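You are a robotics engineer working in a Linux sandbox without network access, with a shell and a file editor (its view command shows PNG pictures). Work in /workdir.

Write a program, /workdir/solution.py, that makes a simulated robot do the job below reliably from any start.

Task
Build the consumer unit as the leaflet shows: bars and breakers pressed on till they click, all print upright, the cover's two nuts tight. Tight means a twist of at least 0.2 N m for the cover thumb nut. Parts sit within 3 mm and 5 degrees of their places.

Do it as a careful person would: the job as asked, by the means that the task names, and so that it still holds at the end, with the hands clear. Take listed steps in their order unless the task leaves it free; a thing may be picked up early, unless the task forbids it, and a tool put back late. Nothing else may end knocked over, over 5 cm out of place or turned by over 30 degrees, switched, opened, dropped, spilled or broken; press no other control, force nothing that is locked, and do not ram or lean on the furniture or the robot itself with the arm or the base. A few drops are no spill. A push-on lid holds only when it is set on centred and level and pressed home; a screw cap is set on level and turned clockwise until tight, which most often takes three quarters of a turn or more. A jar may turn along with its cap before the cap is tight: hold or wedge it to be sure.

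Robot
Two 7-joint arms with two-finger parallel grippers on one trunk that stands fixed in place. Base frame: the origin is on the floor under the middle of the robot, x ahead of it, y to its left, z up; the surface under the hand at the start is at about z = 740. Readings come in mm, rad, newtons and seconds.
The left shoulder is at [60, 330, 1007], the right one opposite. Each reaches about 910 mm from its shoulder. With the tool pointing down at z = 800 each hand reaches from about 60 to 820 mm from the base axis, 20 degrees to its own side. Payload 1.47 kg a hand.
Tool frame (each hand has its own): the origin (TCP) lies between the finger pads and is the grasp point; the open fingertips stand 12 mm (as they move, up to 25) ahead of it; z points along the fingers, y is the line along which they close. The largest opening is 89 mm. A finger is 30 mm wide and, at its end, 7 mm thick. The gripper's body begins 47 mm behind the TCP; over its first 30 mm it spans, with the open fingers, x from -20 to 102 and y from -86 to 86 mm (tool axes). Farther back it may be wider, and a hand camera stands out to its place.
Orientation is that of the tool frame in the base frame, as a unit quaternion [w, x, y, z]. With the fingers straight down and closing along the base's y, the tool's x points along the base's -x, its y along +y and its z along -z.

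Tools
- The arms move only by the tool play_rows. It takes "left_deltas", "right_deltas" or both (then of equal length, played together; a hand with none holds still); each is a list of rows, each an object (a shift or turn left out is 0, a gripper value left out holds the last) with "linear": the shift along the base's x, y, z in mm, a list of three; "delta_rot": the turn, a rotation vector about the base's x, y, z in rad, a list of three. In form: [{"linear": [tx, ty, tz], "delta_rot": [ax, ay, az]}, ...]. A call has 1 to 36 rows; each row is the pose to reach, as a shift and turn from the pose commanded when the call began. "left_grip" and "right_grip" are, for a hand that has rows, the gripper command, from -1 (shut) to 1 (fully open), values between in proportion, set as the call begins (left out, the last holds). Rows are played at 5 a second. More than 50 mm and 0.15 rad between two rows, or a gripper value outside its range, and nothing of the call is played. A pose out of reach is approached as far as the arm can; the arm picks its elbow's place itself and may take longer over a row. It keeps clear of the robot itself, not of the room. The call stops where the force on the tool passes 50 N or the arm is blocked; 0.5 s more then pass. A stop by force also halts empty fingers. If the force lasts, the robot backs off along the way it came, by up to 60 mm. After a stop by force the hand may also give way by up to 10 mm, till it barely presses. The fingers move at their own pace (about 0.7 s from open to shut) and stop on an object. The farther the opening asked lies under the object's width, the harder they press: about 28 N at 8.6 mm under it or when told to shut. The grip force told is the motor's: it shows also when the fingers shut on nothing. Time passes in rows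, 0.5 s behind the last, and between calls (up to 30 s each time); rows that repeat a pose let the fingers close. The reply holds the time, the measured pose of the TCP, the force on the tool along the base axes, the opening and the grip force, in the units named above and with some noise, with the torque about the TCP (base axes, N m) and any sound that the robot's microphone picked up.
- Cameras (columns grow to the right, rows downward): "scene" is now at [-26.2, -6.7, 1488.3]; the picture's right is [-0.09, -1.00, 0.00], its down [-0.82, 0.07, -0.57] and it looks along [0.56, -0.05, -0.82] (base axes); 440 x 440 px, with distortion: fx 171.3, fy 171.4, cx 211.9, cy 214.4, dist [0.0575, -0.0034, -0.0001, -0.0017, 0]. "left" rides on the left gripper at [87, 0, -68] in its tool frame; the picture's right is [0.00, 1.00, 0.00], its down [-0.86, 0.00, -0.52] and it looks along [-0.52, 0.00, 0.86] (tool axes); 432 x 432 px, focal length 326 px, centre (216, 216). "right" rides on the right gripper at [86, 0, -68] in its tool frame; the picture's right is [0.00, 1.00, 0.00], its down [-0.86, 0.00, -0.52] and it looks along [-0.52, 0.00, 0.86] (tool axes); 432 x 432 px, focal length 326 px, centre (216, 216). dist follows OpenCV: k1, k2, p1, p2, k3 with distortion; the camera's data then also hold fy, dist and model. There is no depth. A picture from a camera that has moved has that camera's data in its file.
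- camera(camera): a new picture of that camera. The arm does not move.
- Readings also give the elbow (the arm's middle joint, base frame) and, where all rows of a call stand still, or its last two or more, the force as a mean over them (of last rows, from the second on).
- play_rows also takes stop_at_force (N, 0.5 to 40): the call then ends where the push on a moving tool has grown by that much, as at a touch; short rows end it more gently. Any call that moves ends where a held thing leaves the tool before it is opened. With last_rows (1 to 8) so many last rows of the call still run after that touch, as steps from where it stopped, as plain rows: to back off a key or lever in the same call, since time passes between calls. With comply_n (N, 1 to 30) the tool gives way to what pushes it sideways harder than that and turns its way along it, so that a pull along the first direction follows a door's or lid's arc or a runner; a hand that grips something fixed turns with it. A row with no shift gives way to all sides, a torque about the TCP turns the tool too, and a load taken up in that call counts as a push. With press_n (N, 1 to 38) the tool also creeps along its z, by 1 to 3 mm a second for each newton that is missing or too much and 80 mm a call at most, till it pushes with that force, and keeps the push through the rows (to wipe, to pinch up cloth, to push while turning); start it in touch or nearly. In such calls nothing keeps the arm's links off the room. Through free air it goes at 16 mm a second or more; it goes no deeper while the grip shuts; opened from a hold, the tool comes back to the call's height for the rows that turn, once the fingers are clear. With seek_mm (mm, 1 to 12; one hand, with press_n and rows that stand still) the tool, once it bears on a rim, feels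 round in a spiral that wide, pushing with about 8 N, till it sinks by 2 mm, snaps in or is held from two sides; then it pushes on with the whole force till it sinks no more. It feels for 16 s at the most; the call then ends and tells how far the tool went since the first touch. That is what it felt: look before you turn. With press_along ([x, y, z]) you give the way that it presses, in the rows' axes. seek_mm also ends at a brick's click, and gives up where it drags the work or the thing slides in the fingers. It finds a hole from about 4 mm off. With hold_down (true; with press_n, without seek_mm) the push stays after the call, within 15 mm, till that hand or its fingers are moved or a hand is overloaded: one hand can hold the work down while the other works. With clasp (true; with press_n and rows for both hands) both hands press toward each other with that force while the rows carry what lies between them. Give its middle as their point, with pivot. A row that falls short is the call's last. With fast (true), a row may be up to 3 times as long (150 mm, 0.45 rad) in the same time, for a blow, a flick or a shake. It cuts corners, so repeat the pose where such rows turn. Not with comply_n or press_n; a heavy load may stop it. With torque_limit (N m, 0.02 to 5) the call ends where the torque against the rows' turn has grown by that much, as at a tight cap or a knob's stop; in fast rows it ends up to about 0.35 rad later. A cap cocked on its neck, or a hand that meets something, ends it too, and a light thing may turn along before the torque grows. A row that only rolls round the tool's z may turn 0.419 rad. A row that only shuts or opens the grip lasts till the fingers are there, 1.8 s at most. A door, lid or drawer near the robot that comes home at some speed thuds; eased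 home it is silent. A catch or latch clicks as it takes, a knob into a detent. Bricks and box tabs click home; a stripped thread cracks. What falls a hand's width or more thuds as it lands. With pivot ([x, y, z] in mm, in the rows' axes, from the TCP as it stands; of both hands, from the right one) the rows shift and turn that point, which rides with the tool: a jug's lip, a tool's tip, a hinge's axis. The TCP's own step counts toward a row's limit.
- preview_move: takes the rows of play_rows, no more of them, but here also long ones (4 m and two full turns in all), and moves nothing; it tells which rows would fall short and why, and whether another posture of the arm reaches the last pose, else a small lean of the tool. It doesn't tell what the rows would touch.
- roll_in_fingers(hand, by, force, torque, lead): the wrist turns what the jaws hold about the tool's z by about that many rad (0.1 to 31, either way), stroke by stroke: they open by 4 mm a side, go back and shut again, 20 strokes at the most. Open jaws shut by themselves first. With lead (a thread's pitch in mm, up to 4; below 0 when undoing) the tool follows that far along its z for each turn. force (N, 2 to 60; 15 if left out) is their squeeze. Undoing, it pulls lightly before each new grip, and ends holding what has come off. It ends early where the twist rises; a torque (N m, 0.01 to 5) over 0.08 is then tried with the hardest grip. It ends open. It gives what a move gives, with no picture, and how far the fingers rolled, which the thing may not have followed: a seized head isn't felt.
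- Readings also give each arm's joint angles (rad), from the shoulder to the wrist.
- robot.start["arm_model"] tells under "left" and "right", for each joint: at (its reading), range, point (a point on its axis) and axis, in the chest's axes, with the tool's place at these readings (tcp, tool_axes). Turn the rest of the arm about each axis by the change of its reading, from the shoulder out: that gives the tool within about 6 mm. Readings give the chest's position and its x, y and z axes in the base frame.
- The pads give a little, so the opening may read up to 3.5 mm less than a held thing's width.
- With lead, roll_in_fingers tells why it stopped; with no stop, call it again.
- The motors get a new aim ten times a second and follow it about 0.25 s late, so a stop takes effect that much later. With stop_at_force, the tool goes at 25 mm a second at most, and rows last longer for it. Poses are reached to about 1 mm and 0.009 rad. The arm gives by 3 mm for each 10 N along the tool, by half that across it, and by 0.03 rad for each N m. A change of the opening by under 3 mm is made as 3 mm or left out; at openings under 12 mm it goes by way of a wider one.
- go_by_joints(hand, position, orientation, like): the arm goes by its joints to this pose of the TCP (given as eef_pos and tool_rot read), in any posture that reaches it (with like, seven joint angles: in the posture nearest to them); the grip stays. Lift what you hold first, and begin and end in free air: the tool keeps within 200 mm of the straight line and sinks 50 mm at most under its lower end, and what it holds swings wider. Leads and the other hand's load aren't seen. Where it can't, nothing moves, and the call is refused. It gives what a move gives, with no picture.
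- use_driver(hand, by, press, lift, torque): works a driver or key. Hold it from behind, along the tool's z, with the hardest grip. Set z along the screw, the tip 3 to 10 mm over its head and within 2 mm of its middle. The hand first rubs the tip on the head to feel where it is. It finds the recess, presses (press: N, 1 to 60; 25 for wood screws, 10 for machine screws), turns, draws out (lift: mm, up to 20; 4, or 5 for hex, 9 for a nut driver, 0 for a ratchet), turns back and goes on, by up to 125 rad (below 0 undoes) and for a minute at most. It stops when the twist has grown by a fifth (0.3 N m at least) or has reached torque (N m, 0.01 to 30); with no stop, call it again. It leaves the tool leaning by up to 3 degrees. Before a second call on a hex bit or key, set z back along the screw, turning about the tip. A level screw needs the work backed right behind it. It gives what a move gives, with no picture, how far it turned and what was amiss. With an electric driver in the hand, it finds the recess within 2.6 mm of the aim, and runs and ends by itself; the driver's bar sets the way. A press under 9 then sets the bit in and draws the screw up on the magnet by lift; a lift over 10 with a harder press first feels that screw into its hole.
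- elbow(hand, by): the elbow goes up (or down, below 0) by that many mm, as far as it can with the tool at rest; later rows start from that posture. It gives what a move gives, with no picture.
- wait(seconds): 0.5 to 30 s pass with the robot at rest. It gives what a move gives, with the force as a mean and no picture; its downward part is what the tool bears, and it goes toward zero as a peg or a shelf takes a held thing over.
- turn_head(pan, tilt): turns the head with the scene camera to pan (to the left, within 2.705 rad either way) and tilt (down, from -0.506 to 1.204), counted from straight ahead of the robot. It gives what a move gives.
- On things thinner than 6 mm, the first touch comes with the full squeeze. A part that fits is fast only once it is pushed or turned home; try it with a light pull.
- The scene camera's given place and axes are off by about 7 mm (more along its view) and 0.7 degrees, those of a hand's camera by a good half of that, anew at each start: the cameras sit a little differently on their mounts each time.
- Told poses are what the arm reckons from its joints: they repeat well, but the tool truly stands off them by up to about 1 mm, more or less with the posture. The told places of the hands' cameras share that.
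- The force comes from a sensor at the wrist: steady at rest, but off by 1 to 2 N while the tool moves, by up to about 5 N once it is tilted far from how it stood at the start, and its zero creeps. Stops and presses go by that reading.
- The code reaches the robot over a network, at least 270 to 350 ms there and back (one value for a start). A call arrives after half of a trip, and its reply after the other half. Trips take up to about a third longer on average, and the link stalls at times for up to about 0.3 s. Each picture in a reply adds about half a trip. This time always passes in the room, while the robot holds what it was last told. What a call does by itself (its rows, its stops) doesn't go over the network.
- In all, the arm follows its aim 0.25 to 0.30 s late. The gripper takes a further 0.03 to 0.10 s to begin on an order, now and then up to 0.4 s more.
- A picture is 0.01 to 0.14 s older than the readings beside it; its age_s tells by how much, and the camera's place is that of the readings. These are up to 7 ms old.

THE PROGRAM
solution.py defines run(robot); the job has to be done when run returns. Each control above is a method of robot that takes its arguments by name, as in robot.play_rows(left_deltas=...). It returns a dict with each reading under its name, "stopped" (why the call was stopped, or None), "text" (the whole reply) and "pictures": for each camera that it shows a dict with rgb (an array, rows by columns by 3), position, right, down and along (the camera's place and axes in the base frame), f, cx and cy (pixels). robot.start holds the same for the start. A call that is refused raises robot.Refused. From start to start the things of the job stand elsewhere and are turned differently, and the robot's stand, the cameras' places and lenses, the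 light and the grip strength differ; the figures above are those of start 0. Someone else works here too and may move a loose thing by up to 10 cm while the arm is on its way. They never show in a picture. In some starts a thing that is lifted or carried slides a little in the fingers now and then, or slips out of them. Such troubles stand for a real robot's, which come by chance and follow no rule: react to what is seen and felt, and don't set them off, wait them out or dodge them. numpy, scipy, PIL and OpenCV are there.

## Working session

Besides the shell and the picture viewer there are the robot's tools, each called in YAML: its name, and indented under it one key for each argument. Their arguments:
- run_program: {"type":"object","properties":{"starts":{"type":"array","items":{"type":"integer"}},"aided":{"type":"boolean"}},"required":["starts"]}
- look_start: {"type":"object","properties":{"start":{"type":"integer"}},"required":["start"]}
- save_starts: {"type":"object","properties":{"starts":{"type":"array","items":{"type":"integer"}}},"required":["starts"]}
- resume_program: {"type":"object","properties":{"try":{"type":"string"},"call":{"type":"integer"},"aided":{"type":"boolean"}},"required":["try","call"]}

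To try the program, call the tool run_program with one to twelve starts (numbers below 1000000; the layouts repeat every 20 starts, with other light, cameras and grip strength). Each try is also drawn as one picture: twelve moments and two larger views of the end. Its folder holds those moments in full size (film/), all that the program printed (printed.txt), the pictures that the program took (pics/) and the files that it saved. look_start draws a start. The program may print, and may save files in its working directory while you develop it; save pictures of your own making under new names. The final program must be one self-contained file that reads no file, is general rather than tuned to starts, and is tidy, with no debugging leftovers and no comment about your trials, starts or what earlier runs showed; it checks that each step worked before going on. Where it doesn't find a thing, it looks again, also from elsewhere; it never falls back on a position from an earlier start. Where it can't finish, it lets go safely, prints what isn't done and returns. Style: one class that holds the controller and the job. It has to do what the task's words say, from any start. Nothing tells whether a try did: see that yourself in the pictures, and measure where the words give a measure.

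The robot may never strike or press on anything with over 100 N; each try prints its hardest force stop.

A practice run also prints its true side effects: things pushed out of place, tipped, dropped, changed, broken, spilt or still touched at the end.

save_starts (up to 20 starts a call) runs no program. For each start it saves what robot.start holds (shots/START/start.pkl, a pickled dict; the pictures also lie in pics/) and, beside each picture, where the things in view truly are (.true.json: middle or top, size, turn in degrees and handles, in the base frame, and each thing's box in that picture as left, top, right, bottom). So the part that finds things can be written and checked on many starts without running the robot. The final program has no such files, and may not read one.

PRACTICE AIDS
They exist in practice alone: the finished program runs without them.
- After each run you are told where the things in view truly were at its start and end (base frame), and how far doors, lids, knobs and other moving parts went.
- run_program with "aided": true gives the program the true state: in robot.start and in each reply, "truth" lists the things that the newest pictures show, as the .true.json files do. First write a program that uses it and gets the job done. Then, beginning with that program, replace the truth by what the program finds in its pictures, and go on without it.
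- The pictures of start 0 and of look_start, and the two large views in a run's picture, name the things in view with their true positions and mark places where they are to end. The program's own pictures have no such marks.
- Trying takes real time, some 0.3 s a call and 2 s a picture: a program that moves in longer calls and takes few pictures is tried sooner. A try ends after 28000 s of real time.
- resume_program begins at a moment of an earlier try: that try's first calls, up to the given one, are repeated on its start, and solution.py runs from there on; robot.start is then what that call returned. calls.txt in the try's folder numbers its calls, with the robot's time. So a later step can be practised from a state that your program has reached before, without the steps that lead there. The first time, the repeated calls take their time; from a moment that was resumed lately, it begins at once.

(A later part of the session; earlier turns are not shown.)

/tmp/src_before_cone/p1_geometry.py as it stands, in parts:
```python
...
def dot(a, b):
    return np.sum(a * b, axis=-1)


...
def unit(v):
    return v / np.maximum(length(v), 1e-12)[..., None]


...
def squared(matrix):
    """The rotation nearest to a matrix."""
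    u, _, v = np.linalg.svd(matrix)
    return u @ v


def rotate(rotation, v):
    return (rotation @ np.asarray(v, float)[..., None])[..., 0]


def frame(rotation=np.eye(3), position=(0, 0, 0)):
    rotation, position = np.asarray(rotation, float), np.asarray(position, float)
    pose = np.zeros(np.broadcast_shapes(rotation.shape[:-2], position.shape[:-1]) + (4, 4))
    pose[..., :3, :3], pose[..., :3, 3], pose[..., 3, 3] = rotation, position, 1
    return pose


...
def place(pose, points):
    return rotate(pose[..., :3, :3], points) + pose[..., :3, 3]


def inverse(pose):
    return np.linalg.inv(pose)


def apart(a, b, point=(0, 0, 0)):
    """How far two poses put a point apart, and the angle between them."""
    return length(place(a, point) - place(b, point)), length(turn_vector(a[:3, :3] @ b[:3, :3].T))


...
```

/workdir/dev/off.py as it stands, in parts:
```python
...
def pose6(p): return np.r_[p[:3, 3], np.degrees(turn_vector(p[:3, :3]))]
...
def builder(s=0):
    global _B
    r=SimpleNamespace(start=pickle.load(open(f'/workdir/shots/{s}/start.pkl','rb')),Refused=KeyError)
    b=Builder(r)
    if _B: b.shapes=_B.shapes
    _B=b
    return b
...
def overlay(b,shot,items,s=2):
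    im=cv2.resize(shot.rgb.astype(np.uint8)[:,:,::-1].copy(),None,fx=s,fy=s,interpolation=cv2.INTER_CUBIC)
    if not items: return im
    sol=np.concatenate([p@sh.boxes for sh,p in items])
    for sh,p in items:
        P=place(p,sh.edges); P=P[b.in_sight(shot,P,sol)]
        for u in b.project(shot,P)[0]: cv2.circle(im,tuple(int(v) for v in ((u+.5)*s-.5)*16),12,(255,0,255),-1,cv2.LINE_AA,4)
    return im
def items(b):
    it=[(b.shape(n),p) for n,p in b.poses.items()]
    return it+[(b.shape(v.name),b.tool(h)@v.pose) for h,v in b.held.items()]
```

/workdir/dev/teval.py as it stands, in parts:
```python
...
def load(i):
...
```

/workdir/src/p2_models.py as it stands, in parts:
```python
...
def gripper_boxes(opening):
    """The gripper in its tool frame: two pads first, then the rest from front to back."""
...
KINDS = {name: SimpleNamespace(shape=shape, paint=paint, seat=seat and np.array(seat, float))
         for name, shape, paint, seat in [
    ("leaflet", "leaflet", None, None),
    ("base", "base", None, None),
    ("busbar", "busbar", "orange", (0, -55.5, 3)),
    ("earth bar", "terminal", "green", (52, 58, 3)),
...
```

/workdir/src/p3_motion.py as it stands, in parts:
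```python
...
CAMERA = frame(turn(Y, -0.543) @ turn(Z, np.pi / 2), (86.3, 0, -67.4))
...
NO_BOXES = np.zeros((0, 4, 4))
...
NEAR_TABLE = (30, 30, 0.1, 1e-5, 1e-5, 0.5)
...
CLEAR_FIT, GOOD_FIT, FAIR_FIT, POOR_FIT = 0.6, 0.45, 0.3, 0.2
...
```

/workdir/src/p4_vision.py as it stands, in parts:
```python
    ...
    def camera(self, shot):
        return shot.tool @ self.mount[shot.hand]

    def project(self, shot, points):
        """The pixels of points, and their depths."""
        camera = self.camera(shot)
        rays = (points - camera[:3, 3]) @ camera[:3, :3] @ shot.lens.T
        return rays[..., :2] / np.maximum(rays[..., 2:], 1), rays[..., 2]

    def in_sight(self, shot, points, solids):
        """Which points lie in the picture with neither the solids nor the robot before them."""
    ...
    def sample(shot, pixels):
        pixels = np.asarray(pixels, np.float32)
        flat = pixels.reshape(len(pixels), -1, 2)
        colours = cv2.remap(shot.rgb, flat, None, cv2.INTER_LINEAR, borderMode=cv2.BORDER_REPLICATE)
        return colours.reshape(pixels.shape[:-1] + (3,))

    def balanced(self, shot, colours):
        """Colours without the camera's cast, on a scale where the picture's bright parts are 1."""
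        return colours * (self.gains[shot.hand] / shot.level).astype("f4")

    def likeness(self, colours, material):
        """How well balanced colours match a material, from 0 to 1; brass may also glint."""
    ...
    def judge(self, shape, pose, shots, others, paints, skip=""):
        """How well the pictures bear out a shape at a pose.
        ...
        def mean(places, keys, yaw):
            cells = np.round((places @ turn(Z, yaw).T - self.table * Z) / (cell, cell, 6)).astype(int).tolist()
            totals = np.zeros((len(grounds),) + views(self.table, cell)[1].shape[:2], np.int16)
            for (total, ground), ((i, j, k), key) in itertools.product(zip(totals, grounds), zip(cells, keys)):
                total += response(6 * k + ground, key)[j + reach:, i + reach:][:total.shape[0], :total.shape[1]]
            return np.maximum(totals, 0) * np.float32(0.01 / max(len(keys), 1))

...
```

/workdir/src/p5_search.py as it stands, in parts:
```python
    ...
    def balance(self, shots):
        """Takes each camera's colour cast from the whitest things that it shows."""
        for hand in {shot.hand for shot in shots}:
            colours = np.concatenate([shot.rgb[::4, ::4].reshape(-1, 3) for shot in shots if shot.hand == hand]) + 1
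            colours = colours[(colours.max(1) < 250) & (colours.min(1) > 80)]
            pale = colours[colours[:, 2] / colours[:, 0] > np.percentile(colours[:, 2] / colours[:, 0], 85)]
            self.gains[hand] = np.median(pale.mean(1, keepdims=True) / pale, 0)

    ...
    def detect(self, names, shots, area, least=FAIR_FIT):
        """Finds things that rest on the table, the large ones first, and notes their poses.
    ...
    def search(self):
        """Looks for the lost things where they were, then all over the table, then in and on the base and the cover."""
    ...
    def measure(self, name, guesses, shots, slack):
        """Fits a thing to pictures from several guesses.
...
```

```bash
cd /workdir && cat > dev/unrec.py <<'EOF'
"""shots from the pictures of an unaided run"""
from off import *
import json
def pic(run,n):
    f=glob.glob(f'/workdir/runs/{run}/pics/{n:03d}_*.png')[0]; hand='left' if 'left' in f else 'right'
    j=json.load(open(f[:-3]+'json')); rgb=cv2.imread(f)[:,:,::-1].copy()
    cam=frame(squared(np.array([j['right'],j['down'],j['along']]).T),j['position'])
    return SimpleNamespace(hand=hand,rgb=rgb.astype('f4'),tool=cam@inverse(CAMERA),blockers=cam@inverse(CAMERA)@gripper_boxes(89)[:8],
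        lens=np.array([[j['f'],0,j['cx']-.5],[0,j['f'],j['cy']-.5],[0,0,1]]),level=max(np.percentile(rgb.max(-1),90),1.0))
def nums(run): return sorted(int(os.path.basename(f).split('_')[0]) for f in glob.glob(f'/workdir/runs/{run}/pics/*.png'))
EOF
cat > /tmp/t.py <<'EOF'
import sys; sys.path.insert(0,'/workdir/dev')
from unrec import *
run='036_start204'; b=builder(4); ns=nums(run)
print(ns[:20])
first=[pic(run,n) for n in ns if n>0][:8]; b.balance(first); print(b.gains)
name='fridge breaker'; b.lost={name:None}
shots=[pic(run,n) for n in (782,785,789)]
b.detect([name],shots,((100,300),(550,750)),GOOD_FIT); pose=b.poses[name]; print(pose6(pose))
shape=b.shape(name); ims=[]
for n in (771,794,811,866,882):
    s=pic(run,n); p,score,share=b.measure(name,[pose],[s],NEAR_TABLE)
    print(n,score,share,b.judge(shape,p,[s],NO_BOXES,[KINDS[name].paint],'hole'),apart(p,pose))
    faces,normals=place(p,shape.faces),rotate(p[:3,:3],shape.normals); eye=b.camera(s)[:3,3]
    seen=(dot(unit(eye-faces),normals)>0.35); seen[seen]=b.in_sight(s,faces[seen],p@shape.boxes)
    col=b.balanced(s,b.sample(s,b.project(s,faces[seen])[0])); mats=shape.materials[seen]
    for m in np.unique(mats): print('   ',m,(mats==m).sum(),b.likeness(col[mats==m],KINDS[name].paint if m=='paint' else m).mean())
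    ims.append(overlay(b,s,[(shape,p)],2)[300:700,150:750])
cv2.imwrite('/tmp/m.png',np.hstack(ims[:2]))
EOF
python /tmp/t.py; grep -n "COLOURS = " -A22 src/p2_models.py; grep -n "def module_shape" -A28 src/p2_models.py
```

```text
[0, 0, 0, 5, 10, 14, 18, 23, 26, 30, 34, 38, 43, 48, 55, 61, 65, 70, 75, 83]
{'left': array([0.98, 1.  , 1.02], dtype=float32), 'right': array([0.97, 1.  , 1.03], dtype=float32)}
[349.6  498.8  748.8   -4.78 -89.91  -4.78]
771 0.17106016162292792 1.0 (np.float64(1.0), np.float64(0.5028182378110894), {'orange': np.float32(0.11573792)}) (np.float64(1.5071835378398457), np.float64(0.03486951323135641))
    paint 3 0.014974727
    white 202 0.8945248
794 0.28807721970217354 1.0 (np.float64(1.0), np.float64(0.5381511961059576), {'orange': np.float32(0.28655583)}) (np.float64(2.374247150137064), np.float64(0.027206558403568556))
    paint 3 0.09250364
    white 202 0.8876868
811 0.14520731064024964 1.0 (np.float64(1.0), np.float64(0.4753819009134965), {'orange': np.float32(0.09330215)}) (np.float64(1.2447004830137618), np.float64(0.026162017572269793))
    paint 3 0.00063565606
    white 202 0.87052953
866 0.1448828618233504 1.0 (np.float64(1.0), np.float64(0.44027609280085306), {'orange': np.float32(0.10828888)}) (np.float64(1.2691927503749332), np.float64(0.015696459096970865))
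    paint 3 0.0136524625
    white 202 0.8589277
882 0.14786838672135155 1.0 (np.float64(1.0), np.float64(0.45350489839969277), {'orange': np.float32(0.10631307)}) (np.float64(1.2599712722639058), np.float64(0.023134369043195806))
    paint 3 0.013277625
    white 202 0.8512417
4:COLOURS = {
5-    "white": ((-180, 180), (0, 0.15), (0.35, 9)), "black": ((10, 60), (0, 0.36), (0, 0.38)),
6-    "hole": ((-180, 180), (0, 1), (0, 0.37)), "wood": ((32, 42), (0.22, 0.4), (0.45, 1.1)),
7-    "red": ((-6, 12), (0.42, 1), (0.25, 9)), "orange": ((19, 27), (0.48, 1), (0.25, 9)),
8-    "yellow": ((42, 51), (0.45, 1), (0.35, 9)), "brass": ((33, 44), (0.56, 1), (0.18, 0.86)),
9-    "green": ((85, 145), (0.25, 1), (0.15, 9)), "blue": ((215, 240), (0.25, 1), (0.2, 9)),
10-    "purple": ((262, 300), (0.2, 1), (0.2, 9)), "glint": ((44, 70), (0.14, 0.6), (0.94, 9)),
11-}
12-UPRIGHT = [np.eye(3)]
13-ON_A_SIDE = list(turn(Y, [np.pi / 2, -np.pi / 2]))
14-ON_AN_END = list(turn(X, [np.pi / 2, -np.pi / 2]))
15-SQUARELY = UPRIGHT + ON_A_SIDE + ON_AN_END + [turn(X, np.pi)]
16-ANYHOW = (ON_A_SIDE + list(turn(X, np.arange(16) * np.pi / 8))
17-          + [turn(Y, np.arccos(1 - k / 25)) @ turn(Z, 2.4 * k) for k in np.arange(0.5, 50)])
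18-ASKEW = UPRIGHT + [turn(turn(Z, k * np.pi / 4) @ X, tilt) for k in range(8) for tilt in (0.2, 0.42)]
19-FULL_OPENING = 88.9
20-
21-
22-def ring(centre, axis, radius, count=16):
23-    """Points on a circle and its direction at each."""
24-    spokes = rotate(turn(axis, np.arange(count) * 2 * np.pi / count), np.roll(axis, 1))
25-    return centre + radius * spokes, np.cross(axis, spokes)
26-
96:def module_shape(width):
97-    """A breaker or switch: x across the rail's slot, the toggle toward -y, z up."""
98-    w = width / 2
99-    body, nose = box(-w, w, -40, 40, 5, 44), box(-w, w, -22.5, 22.5, 44, 62)
100-    parts = [("white", body), ("white", nose),
101-             ("white", box(-w, w, -40, -18.5, 0, 5)), ("white", box(-w, w, 18.5, 40, 0, 5)),
102-             ("paint", box(2.5 - w, w - 2.5, -21, -10, 62, 70)),
103-             ("paint", box(0.8 - w, w - 0.8, 4, 21.7, 61, 62))]
104-    return make_shape(parts, UPRIGHT + ON_A_SIDE + ON_AN_END, 3.0, entry=25, pinches=[
105-        (nose, 1), (body, 1), (body, 0),
106-        (box(-w, w, -40, -23, 0, 44), 2), (box(-w, w, 23, 40, 0, 44), 2)])
107-
108-
109-def terminal_shape():
110-    body = box(-40, 40, -7, 7, 0, 16)
111-    parts = [("paint", body), ("metal", box(-34, 34, -4, 4, 16, 25))]
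112-    screws = [ring(np.array([x, 0, 27]), Z, 2.85, 10) for x in np.arange(-27.5, 28, 11)]
113-    return make_shape(parts, UPRIGHT + ON_AN_END[:1], 3.0, screws, twins=2, entry=12, echoes=shift([11 * X, -11 * X]),
114-                      pinches=[(body, 1), (body, 0), (box(-34, 34, -4, 4, 0, 27), 2)])
115-
116-
117-def busbar_shape():
118-    body = box(-80, 80, -6, 6, 0, 20)
119-    teeth = [("copper", box(x - 4.5, x + 4.5, -3, 3, 20, 27)) for x in range(-72, 73, 18)]
120-    return make_shape([("paint", body)] + teeth, UPRIGHT + ON_AN_END[:1], 3.0, twins=2, entry=12,
121-                      echoes=shift([9 * X, -9 * X]), pinches=[(body, 1), (box(-76, 76, -5, 5, 0, 27), 2)])
122-
123-
124-def nut_shape():
```

View /tmp/m.png

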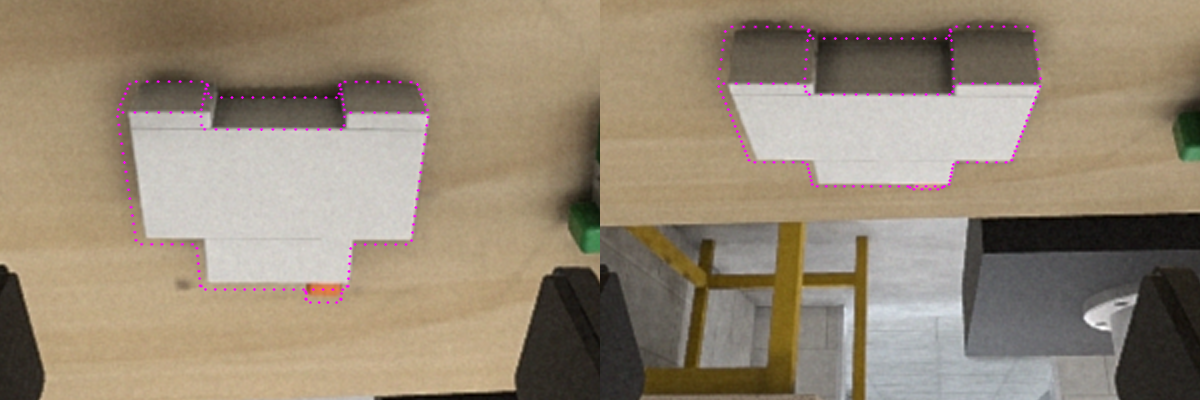

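```bash
cd /workdir && cat dev/hooks.py | head -90; ls runs/035_start182 | head; grep -h -i "stop" runs/035_start18[2-9]/log.txt | grep -vi "touch" | cut -c1-250 | sed 's/[0-9.-]\+/N/g' | sort | uniq -c | sort -rn | head
```

```text
# ================= development hooks (not part of the final program) =================
import os as _os, pickle as _pickle, time as _time, traceback as _tb, sys as _sys
_LOG = None
def log(*a):
    global _LOG
    if _LOG is None: _LOG = open('log.txt', 'w', buffering=1)
    _LOG.write(' '.join(np.array2string(x, precision=2, suppress_small=True, max_line_width=250) if isinstance(x, np.ndarray) else ('%.3f' % x if isinstance(x, float) else str(x)) for x in a) + '\n')
def pose6(p): return np.r_[p[:3, 3], np.degrees(turn_vector(p[:3, :3]))]
class _Proxy:
    def __init__(s, robot):
        s._r = robot; s.start = robot.start; s.Refused = robot.Refused; s.n = 0; s.truth = None; s.t = 0
    def __getattr__(s, name):
        f = getattr(s._r, name)
        def g(**kw):
            s.n += 1
            try: r = f(**kw)
            except s.Refused as e:
                log('  #%d' % s.n, name, 'REFUSED', str(e)[:200]); raise
            if 'truth' in r: s.truth = r['truth']
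            if name == 'wait' and kw['seconds'] == 0.5: s.t = r['time_s']
            elif name != 'camera':
                h = kw.get('hand') or ('left' if 'left_deltas' in kw else 'right')
                d = ''
                if name == 'play_rows':
                    rows = kw[h + '_deltas']; d = '%dx %s %s' % (len(rows), np.round(rows[-1]['linear'], 1), np.round(rows[-1]['delta_rot'], 3))
                    d += ' ' + ' '.join('%s=%s' % (k, v if isinstance(v, bool) else np.round(v, 2)) for k, v in kw.items() if not k.endswith('_deltas'))
                ex = [l for l in r['text'].split('\n') if l and not l.startswith(('left_', 'right_', 'chest', 'head', 'time_s', 'left joints', 'right joints', 'truth'))]
                s.t = r['time_s']
                if 'like' in kw and abs(np.array(kw['like']) - r[h + '_joint angles']).max() > 0.45: log('TROUBLE posture', np.array(kw['like']))
                log('  #%d t%.0f' % (s.n, r['time_s']), h[0], name[:4], d, '->', r[h + '_eef_pos'], 'F', r.get(h + '_mean force') or r[h + '_force'], 'T', r[h + '_wrist_torque'], 'w', r[h + '_width'], r[h + '_joint angles'] if name != 'play_rows' else '', ' | '.join(ex)[:300])
            return r
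        return g
def _wrap(name, after=None, before=None):
    f = getattr(Builder, name, None)
    if f is None: return
    def g(self, *a, **k):
        if before: before(self, *a, **k)
        t = _time.process_time()
        try: r = f(self, *a, **k)
        finally: pass
        if after: after(self, r, _time.process_time() - t, *a, **k)
        return r
    setattr(Builder, name, g)
def snapshot(self):
    return {k: v for k, v in self.__dict__.items() if k not in ('robot', 'shapes', 'surveys')}
def _shot(self, shot, t, hand):
    _os.makedirs('rec', exist_ok=True)
    shot.n = self.robot.n
    d = dict(vars(shot)); d['rgb'] = d['rgb'].astype(np.uint8)
    st = snapshot(self); st['state'] = {k: v for k, v in st['state'].items() if k != 'pictures'}
    _pickle.dump((d, st, self.robot.truth), open('rec/%04d.pkl' % shot.n, 'wb'))
    log('  #%d shot' % shot.n, hand)
_wrap('shoot', _shot)
_wrap('calibrate', lambda s, r, t, *a: log('calibrated cpu', t, 'table', s.table, 'base', pose6(s.poses['base']), 'L', pose6(inverse(CAMERA)@s.mount['left']), s.gains['left'], 'R', pose6(inverse(CAMERA)@s.mount['right']), s.gains['right']))
_wrap('detect', lambda s, r, t, names, shots, *a, **k: log('detect cpu', t, [x.n for x in shots], 'missing', [n for n in names if n not in s.poses], {n: np.round(pose6(s.poses[n])[:3]).tolist() for n in names if n in s.poses}))
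exec(open('/workdir/dev/hooks2.py').read())
def run(robot):
    p = _Proxy(robot); t = _time.time()
    try:
        dev_run(p)
    except Exception:
        log(_tb.format_exc()); print(_tb.format_exc()[-600:])
    log('END sim %.0f real %.0f cpu %.0f calls %d' % (p.t, _time.time() - t, _time.process_time(), p.n))
calls.txt
film
film.png
log.txt
pics
printed.txt
rec
snap
solution.py
    298   #N tN r go_b  N> [N, N, N] F [N, N, N] T [N, N, N] w N [N, N, N, N, N, N, N] stops so far: N, the hardest at N N
    272   #N tN r play Nx [N N N] [N N N] right_grip=N N> [N, N, N] F [N, N, N] T [N, N, N] w N  stops so far: N, the hardest at N N
    176   #N tN l play Nx [N N N] [N N N] left_grip=N N> [N, N, N] F [N, N, N] T [N, N, N] w N  stops so far: N, the hardest at N N
    175   #N tN l go_b  N> [N, N, N] F [N, N, N] T [N, N, N] w N [N, N, N, N, N, N, N] stops so far: N, the hardest at N N
     84   #N tN r play Nx [N N N] [N N N] press_n=N press_along=[ N  N N] comply_n=N N> [N, N, N] F [N, N, N] T [N, N, N] w N  stops so far: N, the hardest at N N
     80   #N tN r play Nx [N N  N ] [N N N] press_n=N press_along=[ N  N N] N> [N, N, N] F [N, N, N] T [N, N, N] w N  stops so far: N, the hardest at N N
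     64   #N tN r play Nx [N  N  N] [N    N    N] pivot=[ N N  N] right_grip=N torque_limit=N N> [N, N, N] F [N, N, N] T [N, N, N] w N  stops so far: N, the hardest at N N
     63   #N tN r play Nx [ N  N N] [N N N]  N> [N, N, N] F [N, N, N] T [N, N, N] w N  stops so far: N, the hardest at N N
     62   #N tN l play Nx [N  N  N ] [N N N] press_n=N press_along=[ N  N N] N> [N, N, N] F [N, N, N] T [N, N, N] w N  stops so far: N, the hardest at N N
     56   #N tN r play Nx [N  N  N] [N    N    N] pivot=[N N N] right_grip=N torque_limit=N N> [N, N, N] F [N, N, N] T [N, N, N] w N  stops so far: N, the hardest at N N
```

```bash
cd /workdir && for d in runs/035_start* runs/030_start* runs/025_start*; do f=$d/log.txt; python - "$f" <<'EOF'
import sys,re
L=open(sys.argv[1]).read().split('\n'); last=''
for i,l in enumerate(L):
    m=re.search(r'stops so far: (\d+), the hardest at (\d+)',l)
    if m and m.group(0)!=last:
        last=m.group(0); done=[x for x in L[:i] if x.startswith('DONE')]
        print(sys.argv[1][5:18],len(done),l[:330])
EOF
done
```

```text
035_start182/ 5   #523 t945 l play 36x [-0. -0.  0.] [ 0.  0. -0.] press_n=38 press_along=[ 0  0 -1] pivot=[0. 0. 0.] -> [434.4, -100.2, 834.1] F [0.5, -0.2, 1.1] T [0.12, 0.08, -0.01] w 0.000  heard: snap | stops so far: 1, the hardest at 52 N | stopped in row 11 (left hand): the force on the tool passed its limit at 52 N (the readings are fro
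035_start183/ 6   #537 t980 r play 7x [-1.2 -0.5  0. ] [0. 0. 0.] press_n=34 press_along=[ 0  0 -1] -> [508.2, -82.7, 834.1] F [-0.3, -3.09, 32.97] T [0.07, -0.07, -0.02] w 0.000  heard: snap | stops so far: 1, the hardest at 51 N | stopped in row 6 (right hand): the force on the tool passed its limit at 51 N (the readings are from after the st
035_start184/ 3   #313 t553 l play 7x [-0.6  0.8  0. ] [0. 0. 0.] press_n=26 press_along=[ 0  0 -1] -> [449.9, -67.5, 834.2] F [-0.43, 3.96, 26.71] T [0.06, 0.05, -0.01] w 0.000  heard: snap | stops so far: 1, the hardest at 50 N | stopped in row 4 (left hand): the force on the tool passed its limit at 50 N (the readings are from after the stop
035_start184/ 4   #376 t662 l play 7x [-0.5  0.8  0. ] [0. 0. 0.] press_n=26 press_along=[ 0  0 -1] -> [448.8, -32.7, 834.1] F [-2.8, 2.38, 25.69] T [0.02, -0.04, -0.01] w 0.000  heard: snap | stops so far: 2, the hardest at 50 N | stopped in row 7 (left hand): the force on the tool passed its limit at 50 N (the readings are from after the stop
035_start184/ 5   #443 t776 r play 8x [-1.4 -0.7  0. ] [0. 0. 0.] press_n=38 press_along=[ 0  0 -1] -> [446.3, -6.8, 834.5] F [0.2, 1.0, 1.1] T [-0.14, -0.04, -0.02] w 0.000  heard: snap | stops so far: 3, the hardest at 50 N | stopped in row 3 (right hand): the force on the tool passed its limit at 50 N (the readings are from after the stop); 
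035_start185/ 7   #545 t958 r play 7x [-0.9 -0.6  0. ] [0. 0. 0.] press_n=34 press_along=[ 0  0 -1] -> [546.8, -31.9, 834.1] F [0.77, -3.63, 34.17] T [0.01, 0.09, 0.01] w 0.000  heard: snap | stops so far: 1, the hardest at 50 N | stopped in row 6 (right hand): the force on the tool passed its limit at 50 N (the readings are from after the stop
035_start186/ 4   #385 t698 l play 7x [-0.7  1.1  0. ] [0. 0. 0.] press_n=26 press_along=[ 0  0 -1] -> [496.1, -50.2, 834.3] F [-1.26, 3.57, 25.63] T [-0.07, 0.02, 0.0] w 0.000  heard: snap | stops so far: 1, the hardest at 50 N | stopped in row 7 (left hand): the force on the tool passed its limit at 50 N (the readings are from after the stop)
035_start186/ 5   #451 t812 r play 8x [-1.  -1.3  0. ] [0. 0. 0.] press_n=34 press_along=[ 0  0 -1] -> [493.5, -25.6, 834.4] F [-0.96, -4.16, 39.38] T [0.06, 0.09, 0.0] w 0.000  heard: snap | stops so far: 2, the hardest at 50 N | stopped in row 5 (right hand): the force on the tool passed its limit at 50 N (the readings are from after the stop
035_start186/ 8   #637 t1142 r play 6x [-0.4 -0.3  0. ] [0. 0. 0.] press_n=30 press_along=[ 0  0 -1] -> [490.9, 28.4, 834.3] F [0.98, -3.94, 27.84] T [0.12, 0.15, 0.0] w 0.000  heard: snap | stops so far: 3, the hardest at 50 N | stopped in row 3 (right hand): the force on the tool passed its limit at 50 N (the readings are from after the stop)
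035_start186/ 9   #703 t1260 l play 7x [-0.8  0.7  0. ] [0. 0. 0.] press_n=30 press_along=[ 0  0 -1] -> [489.8, 48.3, 834.5] F [0.54, 0.5, 29.73] T [-0.04, 0.11, -0.03] w 0.000  heard: snap | stops so far: 4, the hardest at 50 N | stopped in row 7 (left hand): the force on the tool passed its limit at 50 N (the readings are from after the stop)
035_start187/ 5   #537 t986 l play 8x [-0.9  1.5  0. ] [0. 0. 0.] press_n=22 press_along=[ 0  0 -1] -> [499.1, -140.8, 833.9] F [-2.74, -0.19, 22.26] T [0.08, 0.06, 0.02] w 0.000  heard: snap | stops so far: 1, the hardest at 50 N | stopped in row 7 (left hand): the force on the tool passed its limit at 50 N (the readings are from after the sto
035_start188/ 4   #365 t659 r play 8x [-1.4 -0.8  0. ] [0. 0. 0.] press_n=26 press_along=[ 0  0 -1] -> [611.4, -65.1, 834.2] F [0.1, -0.2, 0.6] T [-0.06, 0.06, 0.03] w 0.000  heard: snap | stops so far: 1, the hardest at 50 N | stopped in row 3 (right hand): the force on the tool passed its limit at 50 N (the readings are from after the stop); 
035_start188/ 7   #565 t1011 l play 7x [-0.8  0.4  0. ] [0. 0. 0.] press_n=34 press_along=[ 0  0 -1] -> [552.0, -42.9, 833.2] F [-2.97, 2.35, 35.78] T [0.2, 0.06, 0.0] w 0.000  heard: snap | stops so far: 2, the hardest at 50 N | stopped in row 4 (left hand): the force on the tool passed its limit at 50 N (the readings are from after the stop);
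035_start188/ 9   #697 t1245 r play 7x [-0.7 -0.6  0. ] [0. 0. 0.] press_n=26 press_along=[ 0  0 -1] -> [518.2, -32.8, 834.4] F [0.41, -0.47, 26.06] T [-0.03, 0.03, 0.04] w 0.000  heard: snap | stops so far: 3, the hardest at 50 N | stopped in row 5 (right hand): the force on the tool passed its limit at 50 N (the readings are from after the st
035_start189/ 3   #307 t540 l play 8x [-1.1  1.2  0. ] [0. 0. 0.] press_n=26 press_along=[ 0  0 -1] -> [483.8, -190.9, 833.9] F [-1.78, 1.52, 25.68] T [-0.01, -0.02, 0.0] w 0.000  heard: snap | stops so far: 1, the hardest at 50 N | stopped in row 7 (left hand): the force on the tool passed its limit at 50 N (the readings are from after the sto
035_start189/ 6   #512 t888 l play 8x [-1.2  0.8  0. ] [0. 0. 0.] press_n=30 press_along=[ 0  0 -1] -> [494.5, -111.1, 833.8] F [0.1, 0.3, 0.8] T [0.03, 0.01, 0.01] w 0.000  heard: snap | stops so far: 2, the hardest at 50 N | stopped in row 4 (left hand): the force on the tool passed its limit at 50 N (the readings are from after the stop); th
035_start190/ 3   #413 t763 l play 8x [-1.5  0.7  0. ] [0. 0. 0.] press_n=26 press_along=[ 0  0 -1] -> [453.1, -183.4, 833.7] F [1.11, 7.23, 26.18] T [0.03, 0.02, 0.01] w 0.000  heard: snap | stops so far: 1, the hardest at 50 N | stopped in row 6 (left hand): the force on the tool passed its limit at 50 N (the readings are from after the stop)
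035_start191/ 4   #346 t636 r play 7x [-1.  -0.1  0. ] [0. 0. 0.] press_n=26 press_along=[ 0  0 -1] -> [554.5, -191.6, 834.3] F [0.02, 1.17, 25.31] T [0.06, 0.07, 0.03] w 0.000  heard: snap | stops so far: 1, the hardest at 50 N | stopped in row 5 (right hand): the force on the tool passed its limit at 50 N (the readings are from after the stop
035_start191/ 9   #682 t1238 r play 8x [-1.6 -0.3  0. ] [0. 0. 0.] press_n=34 press_along=[ 0  0 -1] -> [526.4, -97.8, 835.0] F [0.4, 0.8, 1.8] T [-0.11, 0.01, 0.04] w 5.900  heard: snap | stops so far: 2, the hardest at 50 N | stopped in row 3 (right hand): the force on the tool passed its limit at 50 N (the readings are from after the stop); 
035_start192/ 8   #636 t1172 r play 7x [-0.2 -1.1  0. ] [0. 0. 0.] press_n=34 press_along=[ 0  0 -1] -> [517.0, -125.4, 833.8] F [-2.6, -1.22, 43.57] T [0.06, 0.14, 0.02] w 0.000  heard: snap | stops so far: 1, the hardest at 50 N | stopped in row 4 (right hand): the force on the tool passed its limit at 50 N (the readings are from after the st
035_start193/ 4   #401 t724 r play 7x [-0.8 -0.6  0. ] [0. 0. 0.] press_n=30 press_along=[ 0  0 -1] -> [694.7, -82.3, 834.0] F [-0.1, 1.0, 1.0] T [-0.13, 0.02, -0.02] w 0.000  heard: snap | stops so far: 1, the hardest at 50 N | stopped in row 3 (right hand): the force on the tool passed its limit at 50 N (the readings are from after the stop);
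035_start193/ 7   #628 t1132 r play 8x [-1.9 -0.6  0. ] [0. 0. 0.] press_n=26 press_along=[ 0  0 -1] -> [704.3, -145.5, 834.0] F [-0.32, 1.06, 26.8] T [-0.16, 0.04, -0.03] w 0.000  heard: snap | stops so far: 2, the hardest at 50 N | stopped in row 6 (right hand): the force on the tool passed its limit at 50 N (the readings are from after the s
030_start150/ 3   #331 t610 l play 7x [-0.8  0.7  0. ] [0. 0. 0.] press_n=26 press_along=[ 0  0 -1] -> [453.0, -183.0, 833.6] F [-0.2, -0.1, 0.4] T [0.01, -0.04, 0.0] w 0.000  heard: snap | stops so far: 1, the hardest at 50 N | stopped in row 1 (left hand): the force on the tool passed its limit at 50 N (the readings are from after the stop); 
030_start150/ 9   #728 t1332 r play 8x [-1.7 -0.5  0. ] [0. 0. 0.] press_n=18 press_along=[ 0  0 -1] -> [438.7, -53.9, 834.7] F [0.96, -1.79, 18.29] T [0.0, 0.03, -0.02] w 4.800  heard: snap | stops so far: 2, the hardest at 50 N | stopped in row 6 (right hand): the force on the tool passed its limit at 50 N (the readings are from after the sto
030_start152/ 8   #651 t1174 r play 7x [-0.8 -0.8  0. ] [0. 0. 0.] press_n=30 press_along=[ 0  0 -1] -> [518.4, -123.4, 834.1] F [-0.3, 0.3, 0.0] T [-0.1, 0.01, 0.01] w 0.000  heard: snap | stops so far: 1, the hardest at 50 N | stopped in row 2 (right hand): the force on the tool passed its limit at 50 N (the readings are from after the stop);
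030_start153/ 4   #370 t682 r play 9x [-1.9 -1.6  0. ] [0. 0. 0.] press_n=26 press_along=[ 0  0 -1] -> [694.7, -83.8, 833.0] F [-0.6, -0.4, 1.4] T [0.01, 0.03, 0.01] w 0.000  heard: snap | stops so far: 1, the hardest at 50 N | stopped in row 5 (right hand): the force on the tool passed its limit at 50 N (the readings are from after the stop); 
030_start155/ 6   #544 t982 l play 8x [-1.2  0.8  0. ] [0. 0. 0.] press_n=38 press_along=[ 0  0 -1] -> [510.2, 12.5, 835.3] F [0.8, -0.6, 1.2] T [0.08, 0.12, 0.0] w 0.000  heard: snap | stops so far: 1, the hardest at 52 N | stopped in row 3 (left hand): the force on the tool passed its limit at 52 N (the readings are from after the stop); the 
030_start157/ 6   #674 t1257 l play 7x [-0.9  0.9  0. ] [0. 0. 0.] press_n=26 press_along=[ 0  0 -1] -> [509.6, -80.7, 833.7] F [0.6, -0.3, 1.0] T [0.06, 0.14, 0.0] w 0.000  heard: snap | stops so far: 1, the hardest at 50 N | stopped in row 3 (left hand): the force on the tool passed its limit at 50 N (the readings are from after the stop); th
030_start161/ 4   #337 t630 r play 8x [-0.9 -1.3  0. ] [0. 0. 0.] press_n=26 press_along=[ 0  0 -1] -> [566.7, -105.1, 834.7] F [0.2, -1.1, -0.1] T [0.14, 0.02, -0.01] w 0.000  heard: snap | stops so far: 1, the hardest at 50 N | stopped in row 4 (right hand): the force on the tool passed its limit at 50 N (the readings are from after the stop)
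030_start161/ 5   #401 t740 r play 7x [-0.8 -1.1  0. ] [0. 0. 0.] press_n=22 press_along=[ 0  0 -1] -> [539.8, -110.4, 834.1] F [-0.5, -1.4, 0.9] T [0.14, 0.02, 0.0] w 0.000  heard: snap | stops so far: 2, the hardest at 50 N | stopped in row 3 (right hand): the force on the tool passed its limit at 50 N (the readings are from after the stop); 
025_start82/l 6   #498 t889 l play 8x [-1.1  0.9  0. ] [0. 0. 0.] press_n=22 press_along=[ 0  0 -1] -> [435.4, -81.8, 834.5] F [0.75, 1.56, 21.65] T [-0.08, 0.12, 0.0] w 0.000  heard: snap | stops so far: 1, the hardest at 50 N | stopped in row 8 (left hand): the force on the tool passed its limit at 50 N (the readings are from after the stop);
025_start85/l 6   #490 t878 l play 7x [-0.5  0.6  0. ] [0. 0. 0.] press_n=26 press_along=[ 0  0 -1] -> [548.1, -50.6, 834.2] F [-1.19, 2.8, 25.98] T [-0.02, 0.07, 0.0] w 0.000  heard: snap | stops so far: 1, the hardest at 53 N | stopped in row 7 (left hand): the force on the tool passed its limit at 53 N (the readings are from after the stop);
025_start85/l 7   #554 t990 r play 6x [-0.3 -0.   0. ] [0. 0. 0.] press_n=30 press_along=[ 0  0 -1] -> [547.0, -31.5, 834.6] F [-2.73, -1.77, 30.82] T [-0.18, -0.08, 0.02] w 0.000  heard: snap | stops so far: 2, the hardest at 61 N | stopped in row 5 (right hand): the force on the tool passed its limit at 61 N (the readings are from after the s
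025_start85/l 9   #692 t1235 r play 36x [-0. -0.  0.] [ 0.  0. -0.] press_n=38 press_along=[ 0  0 -1] pivot=[0. 0. 0.] -> [545.5, 3.1, 834.4] F [-0.8, 1.6, 0.8] T [-0.26, -0.16, 0.0] w 0.000  heard: snap | stops so far: 3, the hardest at 64 N | stopped in row 5 (right hand): the force on the tool passed its limit at 64 N (the readings are from 
025_start87/l 5   #426 t773 l play 7x [0.  0.9 0. ] [0. 0. 0.] press_n=22 press_along=[ 0  0 -1] -> [498.2, -138.4, 842.4] F [-3.7, 0.9, 23.67] T [0.07, 0.08, 0.01] w 0.000  heard: snap | stops so far: 1, the hardest at 50 N | stopped in row 4 (left hand): the force on the tool passed its limit at 50 N (the readings are from after the stop); th
025_start87/l 8   #620 t1120 l play 6x [-0.7  0.2  0. ] [0. 0. 0.] press_n=30 press_along=[ 0  0 -1] -> [445.5, -151.1, 834.2] F [-3.48, 2.32, 27.02] T [0.06, -0.05, 0.01] w 0.000  heard: snap | stops so far: 2, the hardest at 50 N | stopped in row 3 (left hand): the force on the tool passed its limit at 50 N (the readings are from after the st
025_start89/l 3   #342 t626 l play 7x [-1.   0.9  0. ] [0. 0. 0.] press_n=26 press_along=[ 0  0 -1] -> [487.2, -191.0, 834.6] F [-1.64, 4.91, 25.41] T [-0.07, -0.01, 0.0] w 0.000  heard: snap | stops so far: 1, the hardest at 50 N | stopped in row 7 (left hand): the force on the tool passed its limit at 50 N (the readings are from after the sto
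025_start94/l 4   #415 t762 l play 8x [-1.3  1.1  0. ] [0. 0. 0.] press_n=22 press_along=[ 0  0 -1] -> [547.1, -147.7, 834.7] F [-0.4, 0.3, 1.1] T [0.0, -0.02, 0.0] w 0.000  heard: snap | stops so far: 1, the hardest at 50 N | stopped in row 4 (left hand): the force on the tool passed its limit at 50 N (the readings are from after the stop); th
025_start97/l 7   #596 t1078 l play 36x [-0. -0.  0.] [ 0.  0. -0.] press_n=38 press_along=[ 0  0 -1] pivot=[0. 0. 0.] -> [509.6, -61.5, 834.2] F [0.5, 1.4, 2.1] T [0.11, -0.07, 0.02] w 9.600  heard: snap | stops so far: 1, the hardest at 51 N | stopped in row 11 (left hand): the force on the tool passed its limit at 51 N (the readings are from
025_start98/l 7   #646 t1200 r play 7x [-1.3 -0.6  0. ] [0. 0. 0.] press_n=30 press_along=[ 0  0 -1] -> [505.8, 7.7, 835.3] F [0.4, -0.1, 0.4] T [0.01, 0.01, -0.01] w 6.400  heard: snap | stops so far: 1, the hardest at 50 N | stopped in row 3 (right hand): the force on the tool passed its limit at 50 N (the readings are from after the stop); t
025_start99/l 5   #457 t817 r play 9x [-2.  -0.7  0. ] [0. 0. 0.] press_n=30 press_along=[ 0  0 -1] -> [532.3, -11.0, 834.6] F [-2.42, -3.01, 29.92] T [-0.03, -0.04, -0.01] w 0.000  heard: snap | stops so far: 1, the hardest at 50 N | stopped in row 9 (right hand): the force on the tool passed its limit at 50 N (the readings are from after the 
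```

```bash
cd /workdir && cat > dev/seq.py <<'EOF'
"""seq.py RUN : the calls of a run, in lines that end at each picture, with their durations"""
import sys
rows=[l.split() for l in open(f'/workdir/runs/{sys.argv[1]}/calls.txt') if l[0].isdigit()]
t=0; line=''; first=1
for n,tt,_,name in rows:
    d=float(tt)-t; t=float(tt)
    if name=='camera':
        if line.count(' ')>int(sys.argv[2]): print(first,line)
        line=''; first=int(n)+1
    elif name!='wait' or d>1.6: line+=' %s%.1f'%({'play_rows':'','go_by_joints':'J','wait':'W'}[name],d)
print(first,line)
EOF
python dev/seq.py 036_start207 7
```

```text
144  1.8 2.1 2.6 2.1 2.3 2.6 2.7 2.5 2.7 2.6 2.0 1.6
196  1.5 1.3 1.5 1.4 1.3 1.8 2.1 2.2 1.4 2.1 J1.3 1.6
210  1.7 2.2 2.6 2.4 2.5 2.5 2.6 2.5 2.6 2.5 1.8 1.5
262  1.4 1.4 1.3 2.1 2.1 2.1 1.3 2.1 J1.6 1.6
274  1.7 2.2 2.7 2.1 2.3 2.5 2.5 2.5 2.7 2.7 2.8 1.9 1.5
327  1.6 3.0 2.1 2.0 2.4 1.3 2.3 J1.3 1.1
338  1.7 1.7 2.4 2.1 2.5 2.3 2.4 2.3 2.5 2.5 2.5 1.5 1.6
390  2.1 1.4 1.3 1.3 1.4 2.7 2.1 2.2 2.3 1.3 2.1 J1.3 1.5
405  1.7 1.7 2.5 2.1 2.7 2.2 2.4 2.3 2.2 1.6 1.6
455  2.2 1.2 1.3 1.3 1.3 3.1 2.1 2.1 1.3 2.1 J1.4 1.1
469  1.7 1.8 2.5 2.3 2.5 2.5 2.3 2.6 2.4 2.5 2.4 1.9 1.5 1.5
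521  2.2 1.3 1.3 1.2 1.4 2.1 2.1 2.1 1.3 2.1 J1.5 1.1
535  1.8 1.7 2.4 2.1 2.8 2.5 2.4 2.3 2.5 2.7 2.5 3.1 3.1 3.0 1.5 1.6
590  2.0 1.3 1.3 1.3 1.3 2.6 2.1 2.1 2.5 2.1 J1.5 1.1
604  1.8 1.8 2.4 2.2 2.3 2.4 2.8 2.6 2.5 2.5 1.5 1.5
681  2.1 1.7 2.9 2.2 2.1 1.8 2.1 J1.3 1.1
692  1.8 1.7 2.5 2.1 2.5 2.6 2.3 2.5 2.5 2.6 2.6 2.3 3.1 3.1 3.1 1.5 1.5
749  2.3 1.3 1.2 1.4 1.3 2.0 2.2 2.3 1.3 2.1 J1.3 1.1
763  1.9 1.8 2.5 2.3 2.5 2.5 2.5 2.6 2.3 2.9 2.9 2.9 1.5 1.6
836  2.2 1.3 1.3 1.4 1.3 3.4 2.2 2.2 1.5 1.6
866  1.7 1.3 1.3 1.3 1.4 1.6 2.1 2.1 1.4 1.5 J1.2 1.1
880  3.3 2.0 3.7 2.6 3.8 2.5 3.7 3.0 3.7 2.9 3.7 2.5 3.7 2.9 3.8 2.3 3.6 2.7 3.7 2.5 3.7 2.5 3.7 2.7 3.7 2.5 3.7 2.7 3.7 2.6 3.8 2.6 3.7 2.4 3.8 2.6 3.7 2.6 3.6 2.6 3.7 2.6 3.8 2.5 4.0 2.7 3.7 2.6 3.8 2.5 3.7 2.6 3.7 2.5 3.8 2.5 3.6 2.6 2.3 3.0 1.3 1.5 2.8 1.5 4.4 J1.5
962  1.5 1.3 1.3 1.3 2.1 2.1 2.1 1.4 1.6 J1.1 1.1
975  1.5 2.9 2.1 3.7 2.5 3.7 2.7 3.8 2.5 3.7 2.6 3.8 2.5 3.7 2.7 3.7 3.0 3.7 2.5 3.8 2.6 3.7 2.7 3.7 2.6 3.7 2.5 3.7 2.2 3.8 2.5 3.7 2.5 3.7 2.6 3.6 2.3 3.8 2.5 3.7 2.5 3.8 2.4 3.8 2.5 3.7 2.5 3.7 2.5 3.7 2.6 3.7 2.6 3.7 3.0 3.7 2.7 3.2 2.3 2.3 2.2 2.2 2.1 2.7 1.3 1.3 2.9 1.5 J3.2
```

```bash
cd /workdir && cat > solution.py <<'EOF'
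def run(robot):
    print([l for l in robot.start["text"].split("\n") if "stop" in l or "heard" in l], robot.start["time_s"])
EOF
```

```text
(no output)
```

resume_program:
  try: "036_start207"
  call: 552
  aided: true

```text
start 207: the program ran to its end; ended at 1022 s after 0 calls; force stops 1, the hardest at 80 N; side effects: none; picture: runs/037_start207/film.png
truly, at the start (base frame, mm): consumer unit base middle [497.0, -136.0, 776.0], turned 13.0 degrees; consumer unit cover middle [389.0, -435.0, 750.0], turned -90.0 degrees; neutral terminal bar middle [254.0, -230.0, 747.0], turned 83.0 degrees; earth terminal bar middle [272.0, -58.0, 747.0], turned -89.0 degrees; insulated busbar middle [315.0, -202.0, 753.0], turned -105.0 degrees; main switch module middle [361.0, 359.0, 758.0], turned 27.0 degrees; earth leakage module middle [540.0, 256.0, 758.0], turned -90.0 degrees; hob breaker module middle [237.0, 44.0, 749.0], turned -144.0 degrees; oven breaker module middle [556.0, 81.0, 749.0], turned -161.0 degrees; socket breaker module middle [308.0, 136.0, 749.0], turned -65.0 degrees; fridge breaker module middle [427.0, 158.0, 749.0], turned -74.0 degrees; light breaker module middle [301.0, 246.0, 749.0], turned 5.0 degrees; cover thumb nut middle [626.0, -332.0, 748.0], turned 160.0 degrees; cover thumb nut middle [578.0, -400.0, 748.0], turned -178.0 degrees; leaflet middle [786.0, -62.0, 873.0], turned -92.0 degrees
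truly, at the end (base frame, mm): consumer unit base middle [497.0, -136.0, 776.0], turned 14.0 degrees; consumer unit cover middle [389.0, -435.0, 750.0], turned -90.0 degrees; neutral terminal bar middle [433.0, -92.0, 757.0], turned 14.0 degrees; earth terminal bar middle [534.0, -68.0, 757.0], turned 13.0 degrees; insulated busbar middle [510.0, -190.0, 757.0], turned -167.0 degrees; main switch module middle [561.0, -129.0, 783.0], turned 13.0 degrees; earth leakage module middle [526.0, -138.0, 783.0], turned 13.0 degrees; hob breaker module middle [499.0, -145.0, 783.0], turned 14.0 degrees; oven breaker module middle [482.0, -149.0, 783.0], turned 14.0 degrees; socket breaker module middle [308.0, 136.0, 749.0], turned -65.0 degrees; fridge breaker module middle [427.0, 158.0, 749.0], turned -74.0 degrees; light breaker module middle [301.0, 246.0, 749.0], turned 5.0 degrees; cover thumb nut middle [626.0, -332.0, 748.0], turned 160.0 degrees; cover thumb nut middle [578.0, -400.0, 748.0], turned -178.0 degrees; leaflet middle [786.0, -62.0, 873.0], turned -92.0 degrees
[] 1021.6
```

resume_program:
  try: "036_start207"
  call: 403
  aided: true

```text
start 207: the program ran to its end; ended at 752 s after 0 calls; force stops 0; side effects: none; picture: runs/038_start207/film.png
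truly, at the start (base frame, mm): consumer unit base middle [497.0, -136.0, 776.0], turned 13.0 degrees; consumer unit cover middle [389.0, -435.0, 750.0], turned -90.0 degrees; neutral terminal bar middle [254.0, -230.0, 747.0], turned 83.0 degrees; earth terminal bar middle [272.0, -58.0, 747.0], turned -89.0 degrees; insulated busbar middle [315.0, -202.0, 753.0], turned -105.0 degrees; main switch module middle [361.0, 359.0, 758.0], turned 27.0 degrees; earth leakage module middle [540.0, 256.0, 758.0], turned -90.0 degrees; hob breaker module middle [237.0, 44.0, 749.0], turned -144.0 degrees; oven breaker module middle [556.0, 81.0, 749.0], turned -161.0 degrees; socket breaker module middle [308.0, 136.0, 749.0], turned -65.0 degrees; fridge breaker module middle [427.0, 158.0, 749.0], turned -74.0 degrees; light breaker module middle [301.0, 246.0, 749.0], turned 5.0 degrees; cover thumb nut middle [626.0, -332.0, 748.0], turned 160.0 degrees; cover thumb nut middle [578.0, -400.0, 748.0], turned -178.0 degrees; leaflet middle [786.0, -62.0, 873.0], turned -92.0 degrees
truly, at the end (base frame, mm): consumer unit base middle [497.0, -136.0, 776.0], turned 14.0 degrees; consumer unit cover middle [389.0, -435.0, 750.0], turned -90.0 degrees; neutral terminal bar middle [433.0, -92.0, 757.0], turned 14.0 degrees; earth terminal bar middle [534.0, -68.0, 757.0], turned 13.0 degrees; insulated busbar middle [510.0, -190.0, 757.0], turned -167.0 degrees; main switch module middle [561.0, -129.0, 783.0], turned 14.0 degrees; earth leakage module middle [526.0, -139.0, 787.0], turned 14.0 degrees; hob breaker module middle [237.0, 44.0, 749.0], turned -144.0 degrees; oven breaker module middle [556.0, 81.0, 749.0], turned -161.0 degrees; socket breaker module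 middle [308.0, 136.0, 749.0], turned -65.0 degrees; fridge breaker module middle [427.0, 158.0, 749.0], turned -74.0 degrees; light breaker module middle [301.0, 246.0, 749.0], turned 5.0 degrees; cover thumb nut middle [626.0, -332.0, 748.0], turned 160.0 degrees; cover thumb nut middle [578.0, -400.0, 748.0], turned -178.0 degrees; leaflet middle [786.0, -62.0, 873.0], turned -92.0 degrees
[] 751.9
```

```bash
cd /workdir && wc -l solution.py && ls runs | tail -3 && sed -n 403,417p runs/036_start207/calls.txt | tr '\n' ';'
```

```text
2 solution.py
036_start211
037_start207
038_start207
403 751.9 s wait;404 752.3 s camera;405 754.0 s play_rows;406 755.7 s play_rows;407 758.2 s play_rows;408 760.3 s play_rows;409 763.0 s play_rows;410 765.2 s play_rows;411 767.6 s play_rows;412 769.9 s play_rows;413 772.1 s play_rows;414 773.7 s play_rows;415 775.3 s play_rows;416 776.6 s wait;417 777.0 s camera;
```

resume_program:
  try: "036_start207"
  call: 413
  aided: true

```text
start 207: the program ran to its end; ended at 772 s after 0 calls; force stops 0; side effects: fb rcd is still touched; picture: runs/039_start207/film.png
truly, at the start (base frame, mm): consumer unit base middle [497.0, -136.0, 776.0], turned 13.0 degrees; consumer unit cover middle [389.0, -435.0, 750.0], turned -90.0 degrees; neutral terminal bar middle [254.0, -230.0, 747.0], turned 83.0 degrees; earth terminal bar middle [272.0, -58.0, 747.0], turned -89.0 degrees; insulated busbar middle [315.0, -202.0, 753.0], turned -105.0 degrees; main switch module middle [361.0, 359.0, 758.0], turned 27.0 degrees; earth leakage module middle [540.0, 256.0, 758.0], turned -90.0 degrees; hob breaker module middle [237.0, 44.0, 749.0], turned -144.0 degrees; oven breaker module middle [556.0, 81.0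, 749.0], turned -161.0 degrees; socket breaker module middle [308.0, 136.0, 749.0], turned -65.0 degrees; fridge breaker module middle [427.0, 158.0, 749.0], turned -74.0 degrees; light breaker module middle [301.0, 246.0, 749.0], turned 5.0 degrees; cover thumb nut middle [626.0, -332.0, 748.0], turned 160.0 degrees; cover thumb nut middle [578.0, -400.0, 748.0], turned -178.0 degrees; leaflet middle [786.0, -62.0, 873.0], turned -92.0 degrees
truly, at the end (base frame, mm): consumer unit base middle [497.0, -136.0, 776.0], turned 14.0 degrees; consumer unit cover middle [389.0, -435.0, 750.0], turned -90.0 degrees; neutral terminal bar middle [433.0, -92.0, 757.0], turned 14.0 degrees; earth terminal bar middle [534.0, -68.0, 757.0], turned 13.0 degrees; insulated busbar middle [510.0, -190.0, 757.0], turned -167.0 degrees; main switch module middle [561.0, -129.0, 783.0], turned 14.0 degrees; earth leakage module middle [526.0, -138.0, 783.0], turned 13.0 degrees; hob breaker module middle [237.0, 44.0, 749.0], turned -144.0 degrees; oven breaker module middle [556.0, 81.0, 749.0], turned -161.0 degrees; socket breaker module middle [308.0, 136.0, 749.0], turned -65.0 degrees; fridge breaker module middle [427.0, 158.0, 749.0], turned -74.0 degrees; light breaker module middle [301.0, 246.0, 749.0], turned 5.0 degrees; cover thumb nut middle [626.0, -332.0, 748.0], turned 160.0 degrees; cover thumb nut middle [578.0, -400.0, 748.0], turned -178.0 degrees; leaflet middle [786.0, -62.0, 873.0], turned -92.0 degrees
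[] 772.1
```

```bash
cd /workdir && cat > solution.py <<'EOF'
def run(robot):
    print(robot.start["text"][-900:])
    print({k: v for k, v in robot.start.items() if "force" in k or "pos" in k or k == "stopped"})
EOF
sed -n 469,484p runs/036_start207/calls.txt | tr '\n' ';'
```

```text
469 865.7 s play_rows;470 867.5 s play_rows;471 870.0 s play_rows;472 872.3 s play_rows;473 874.8 s play_rows;474 877.3 s play_rows;475 879.6 s play_rows;476 882.2 s play_rows;477 884.6 s play_rows;478 887.1 s play_rows;479 889.5 s play_rows;480 891.4 s play_rows;481 892.9 s play_rows;482 894.4 s play_rows;483 895.8 s wait;484 896.1 s camera;
```

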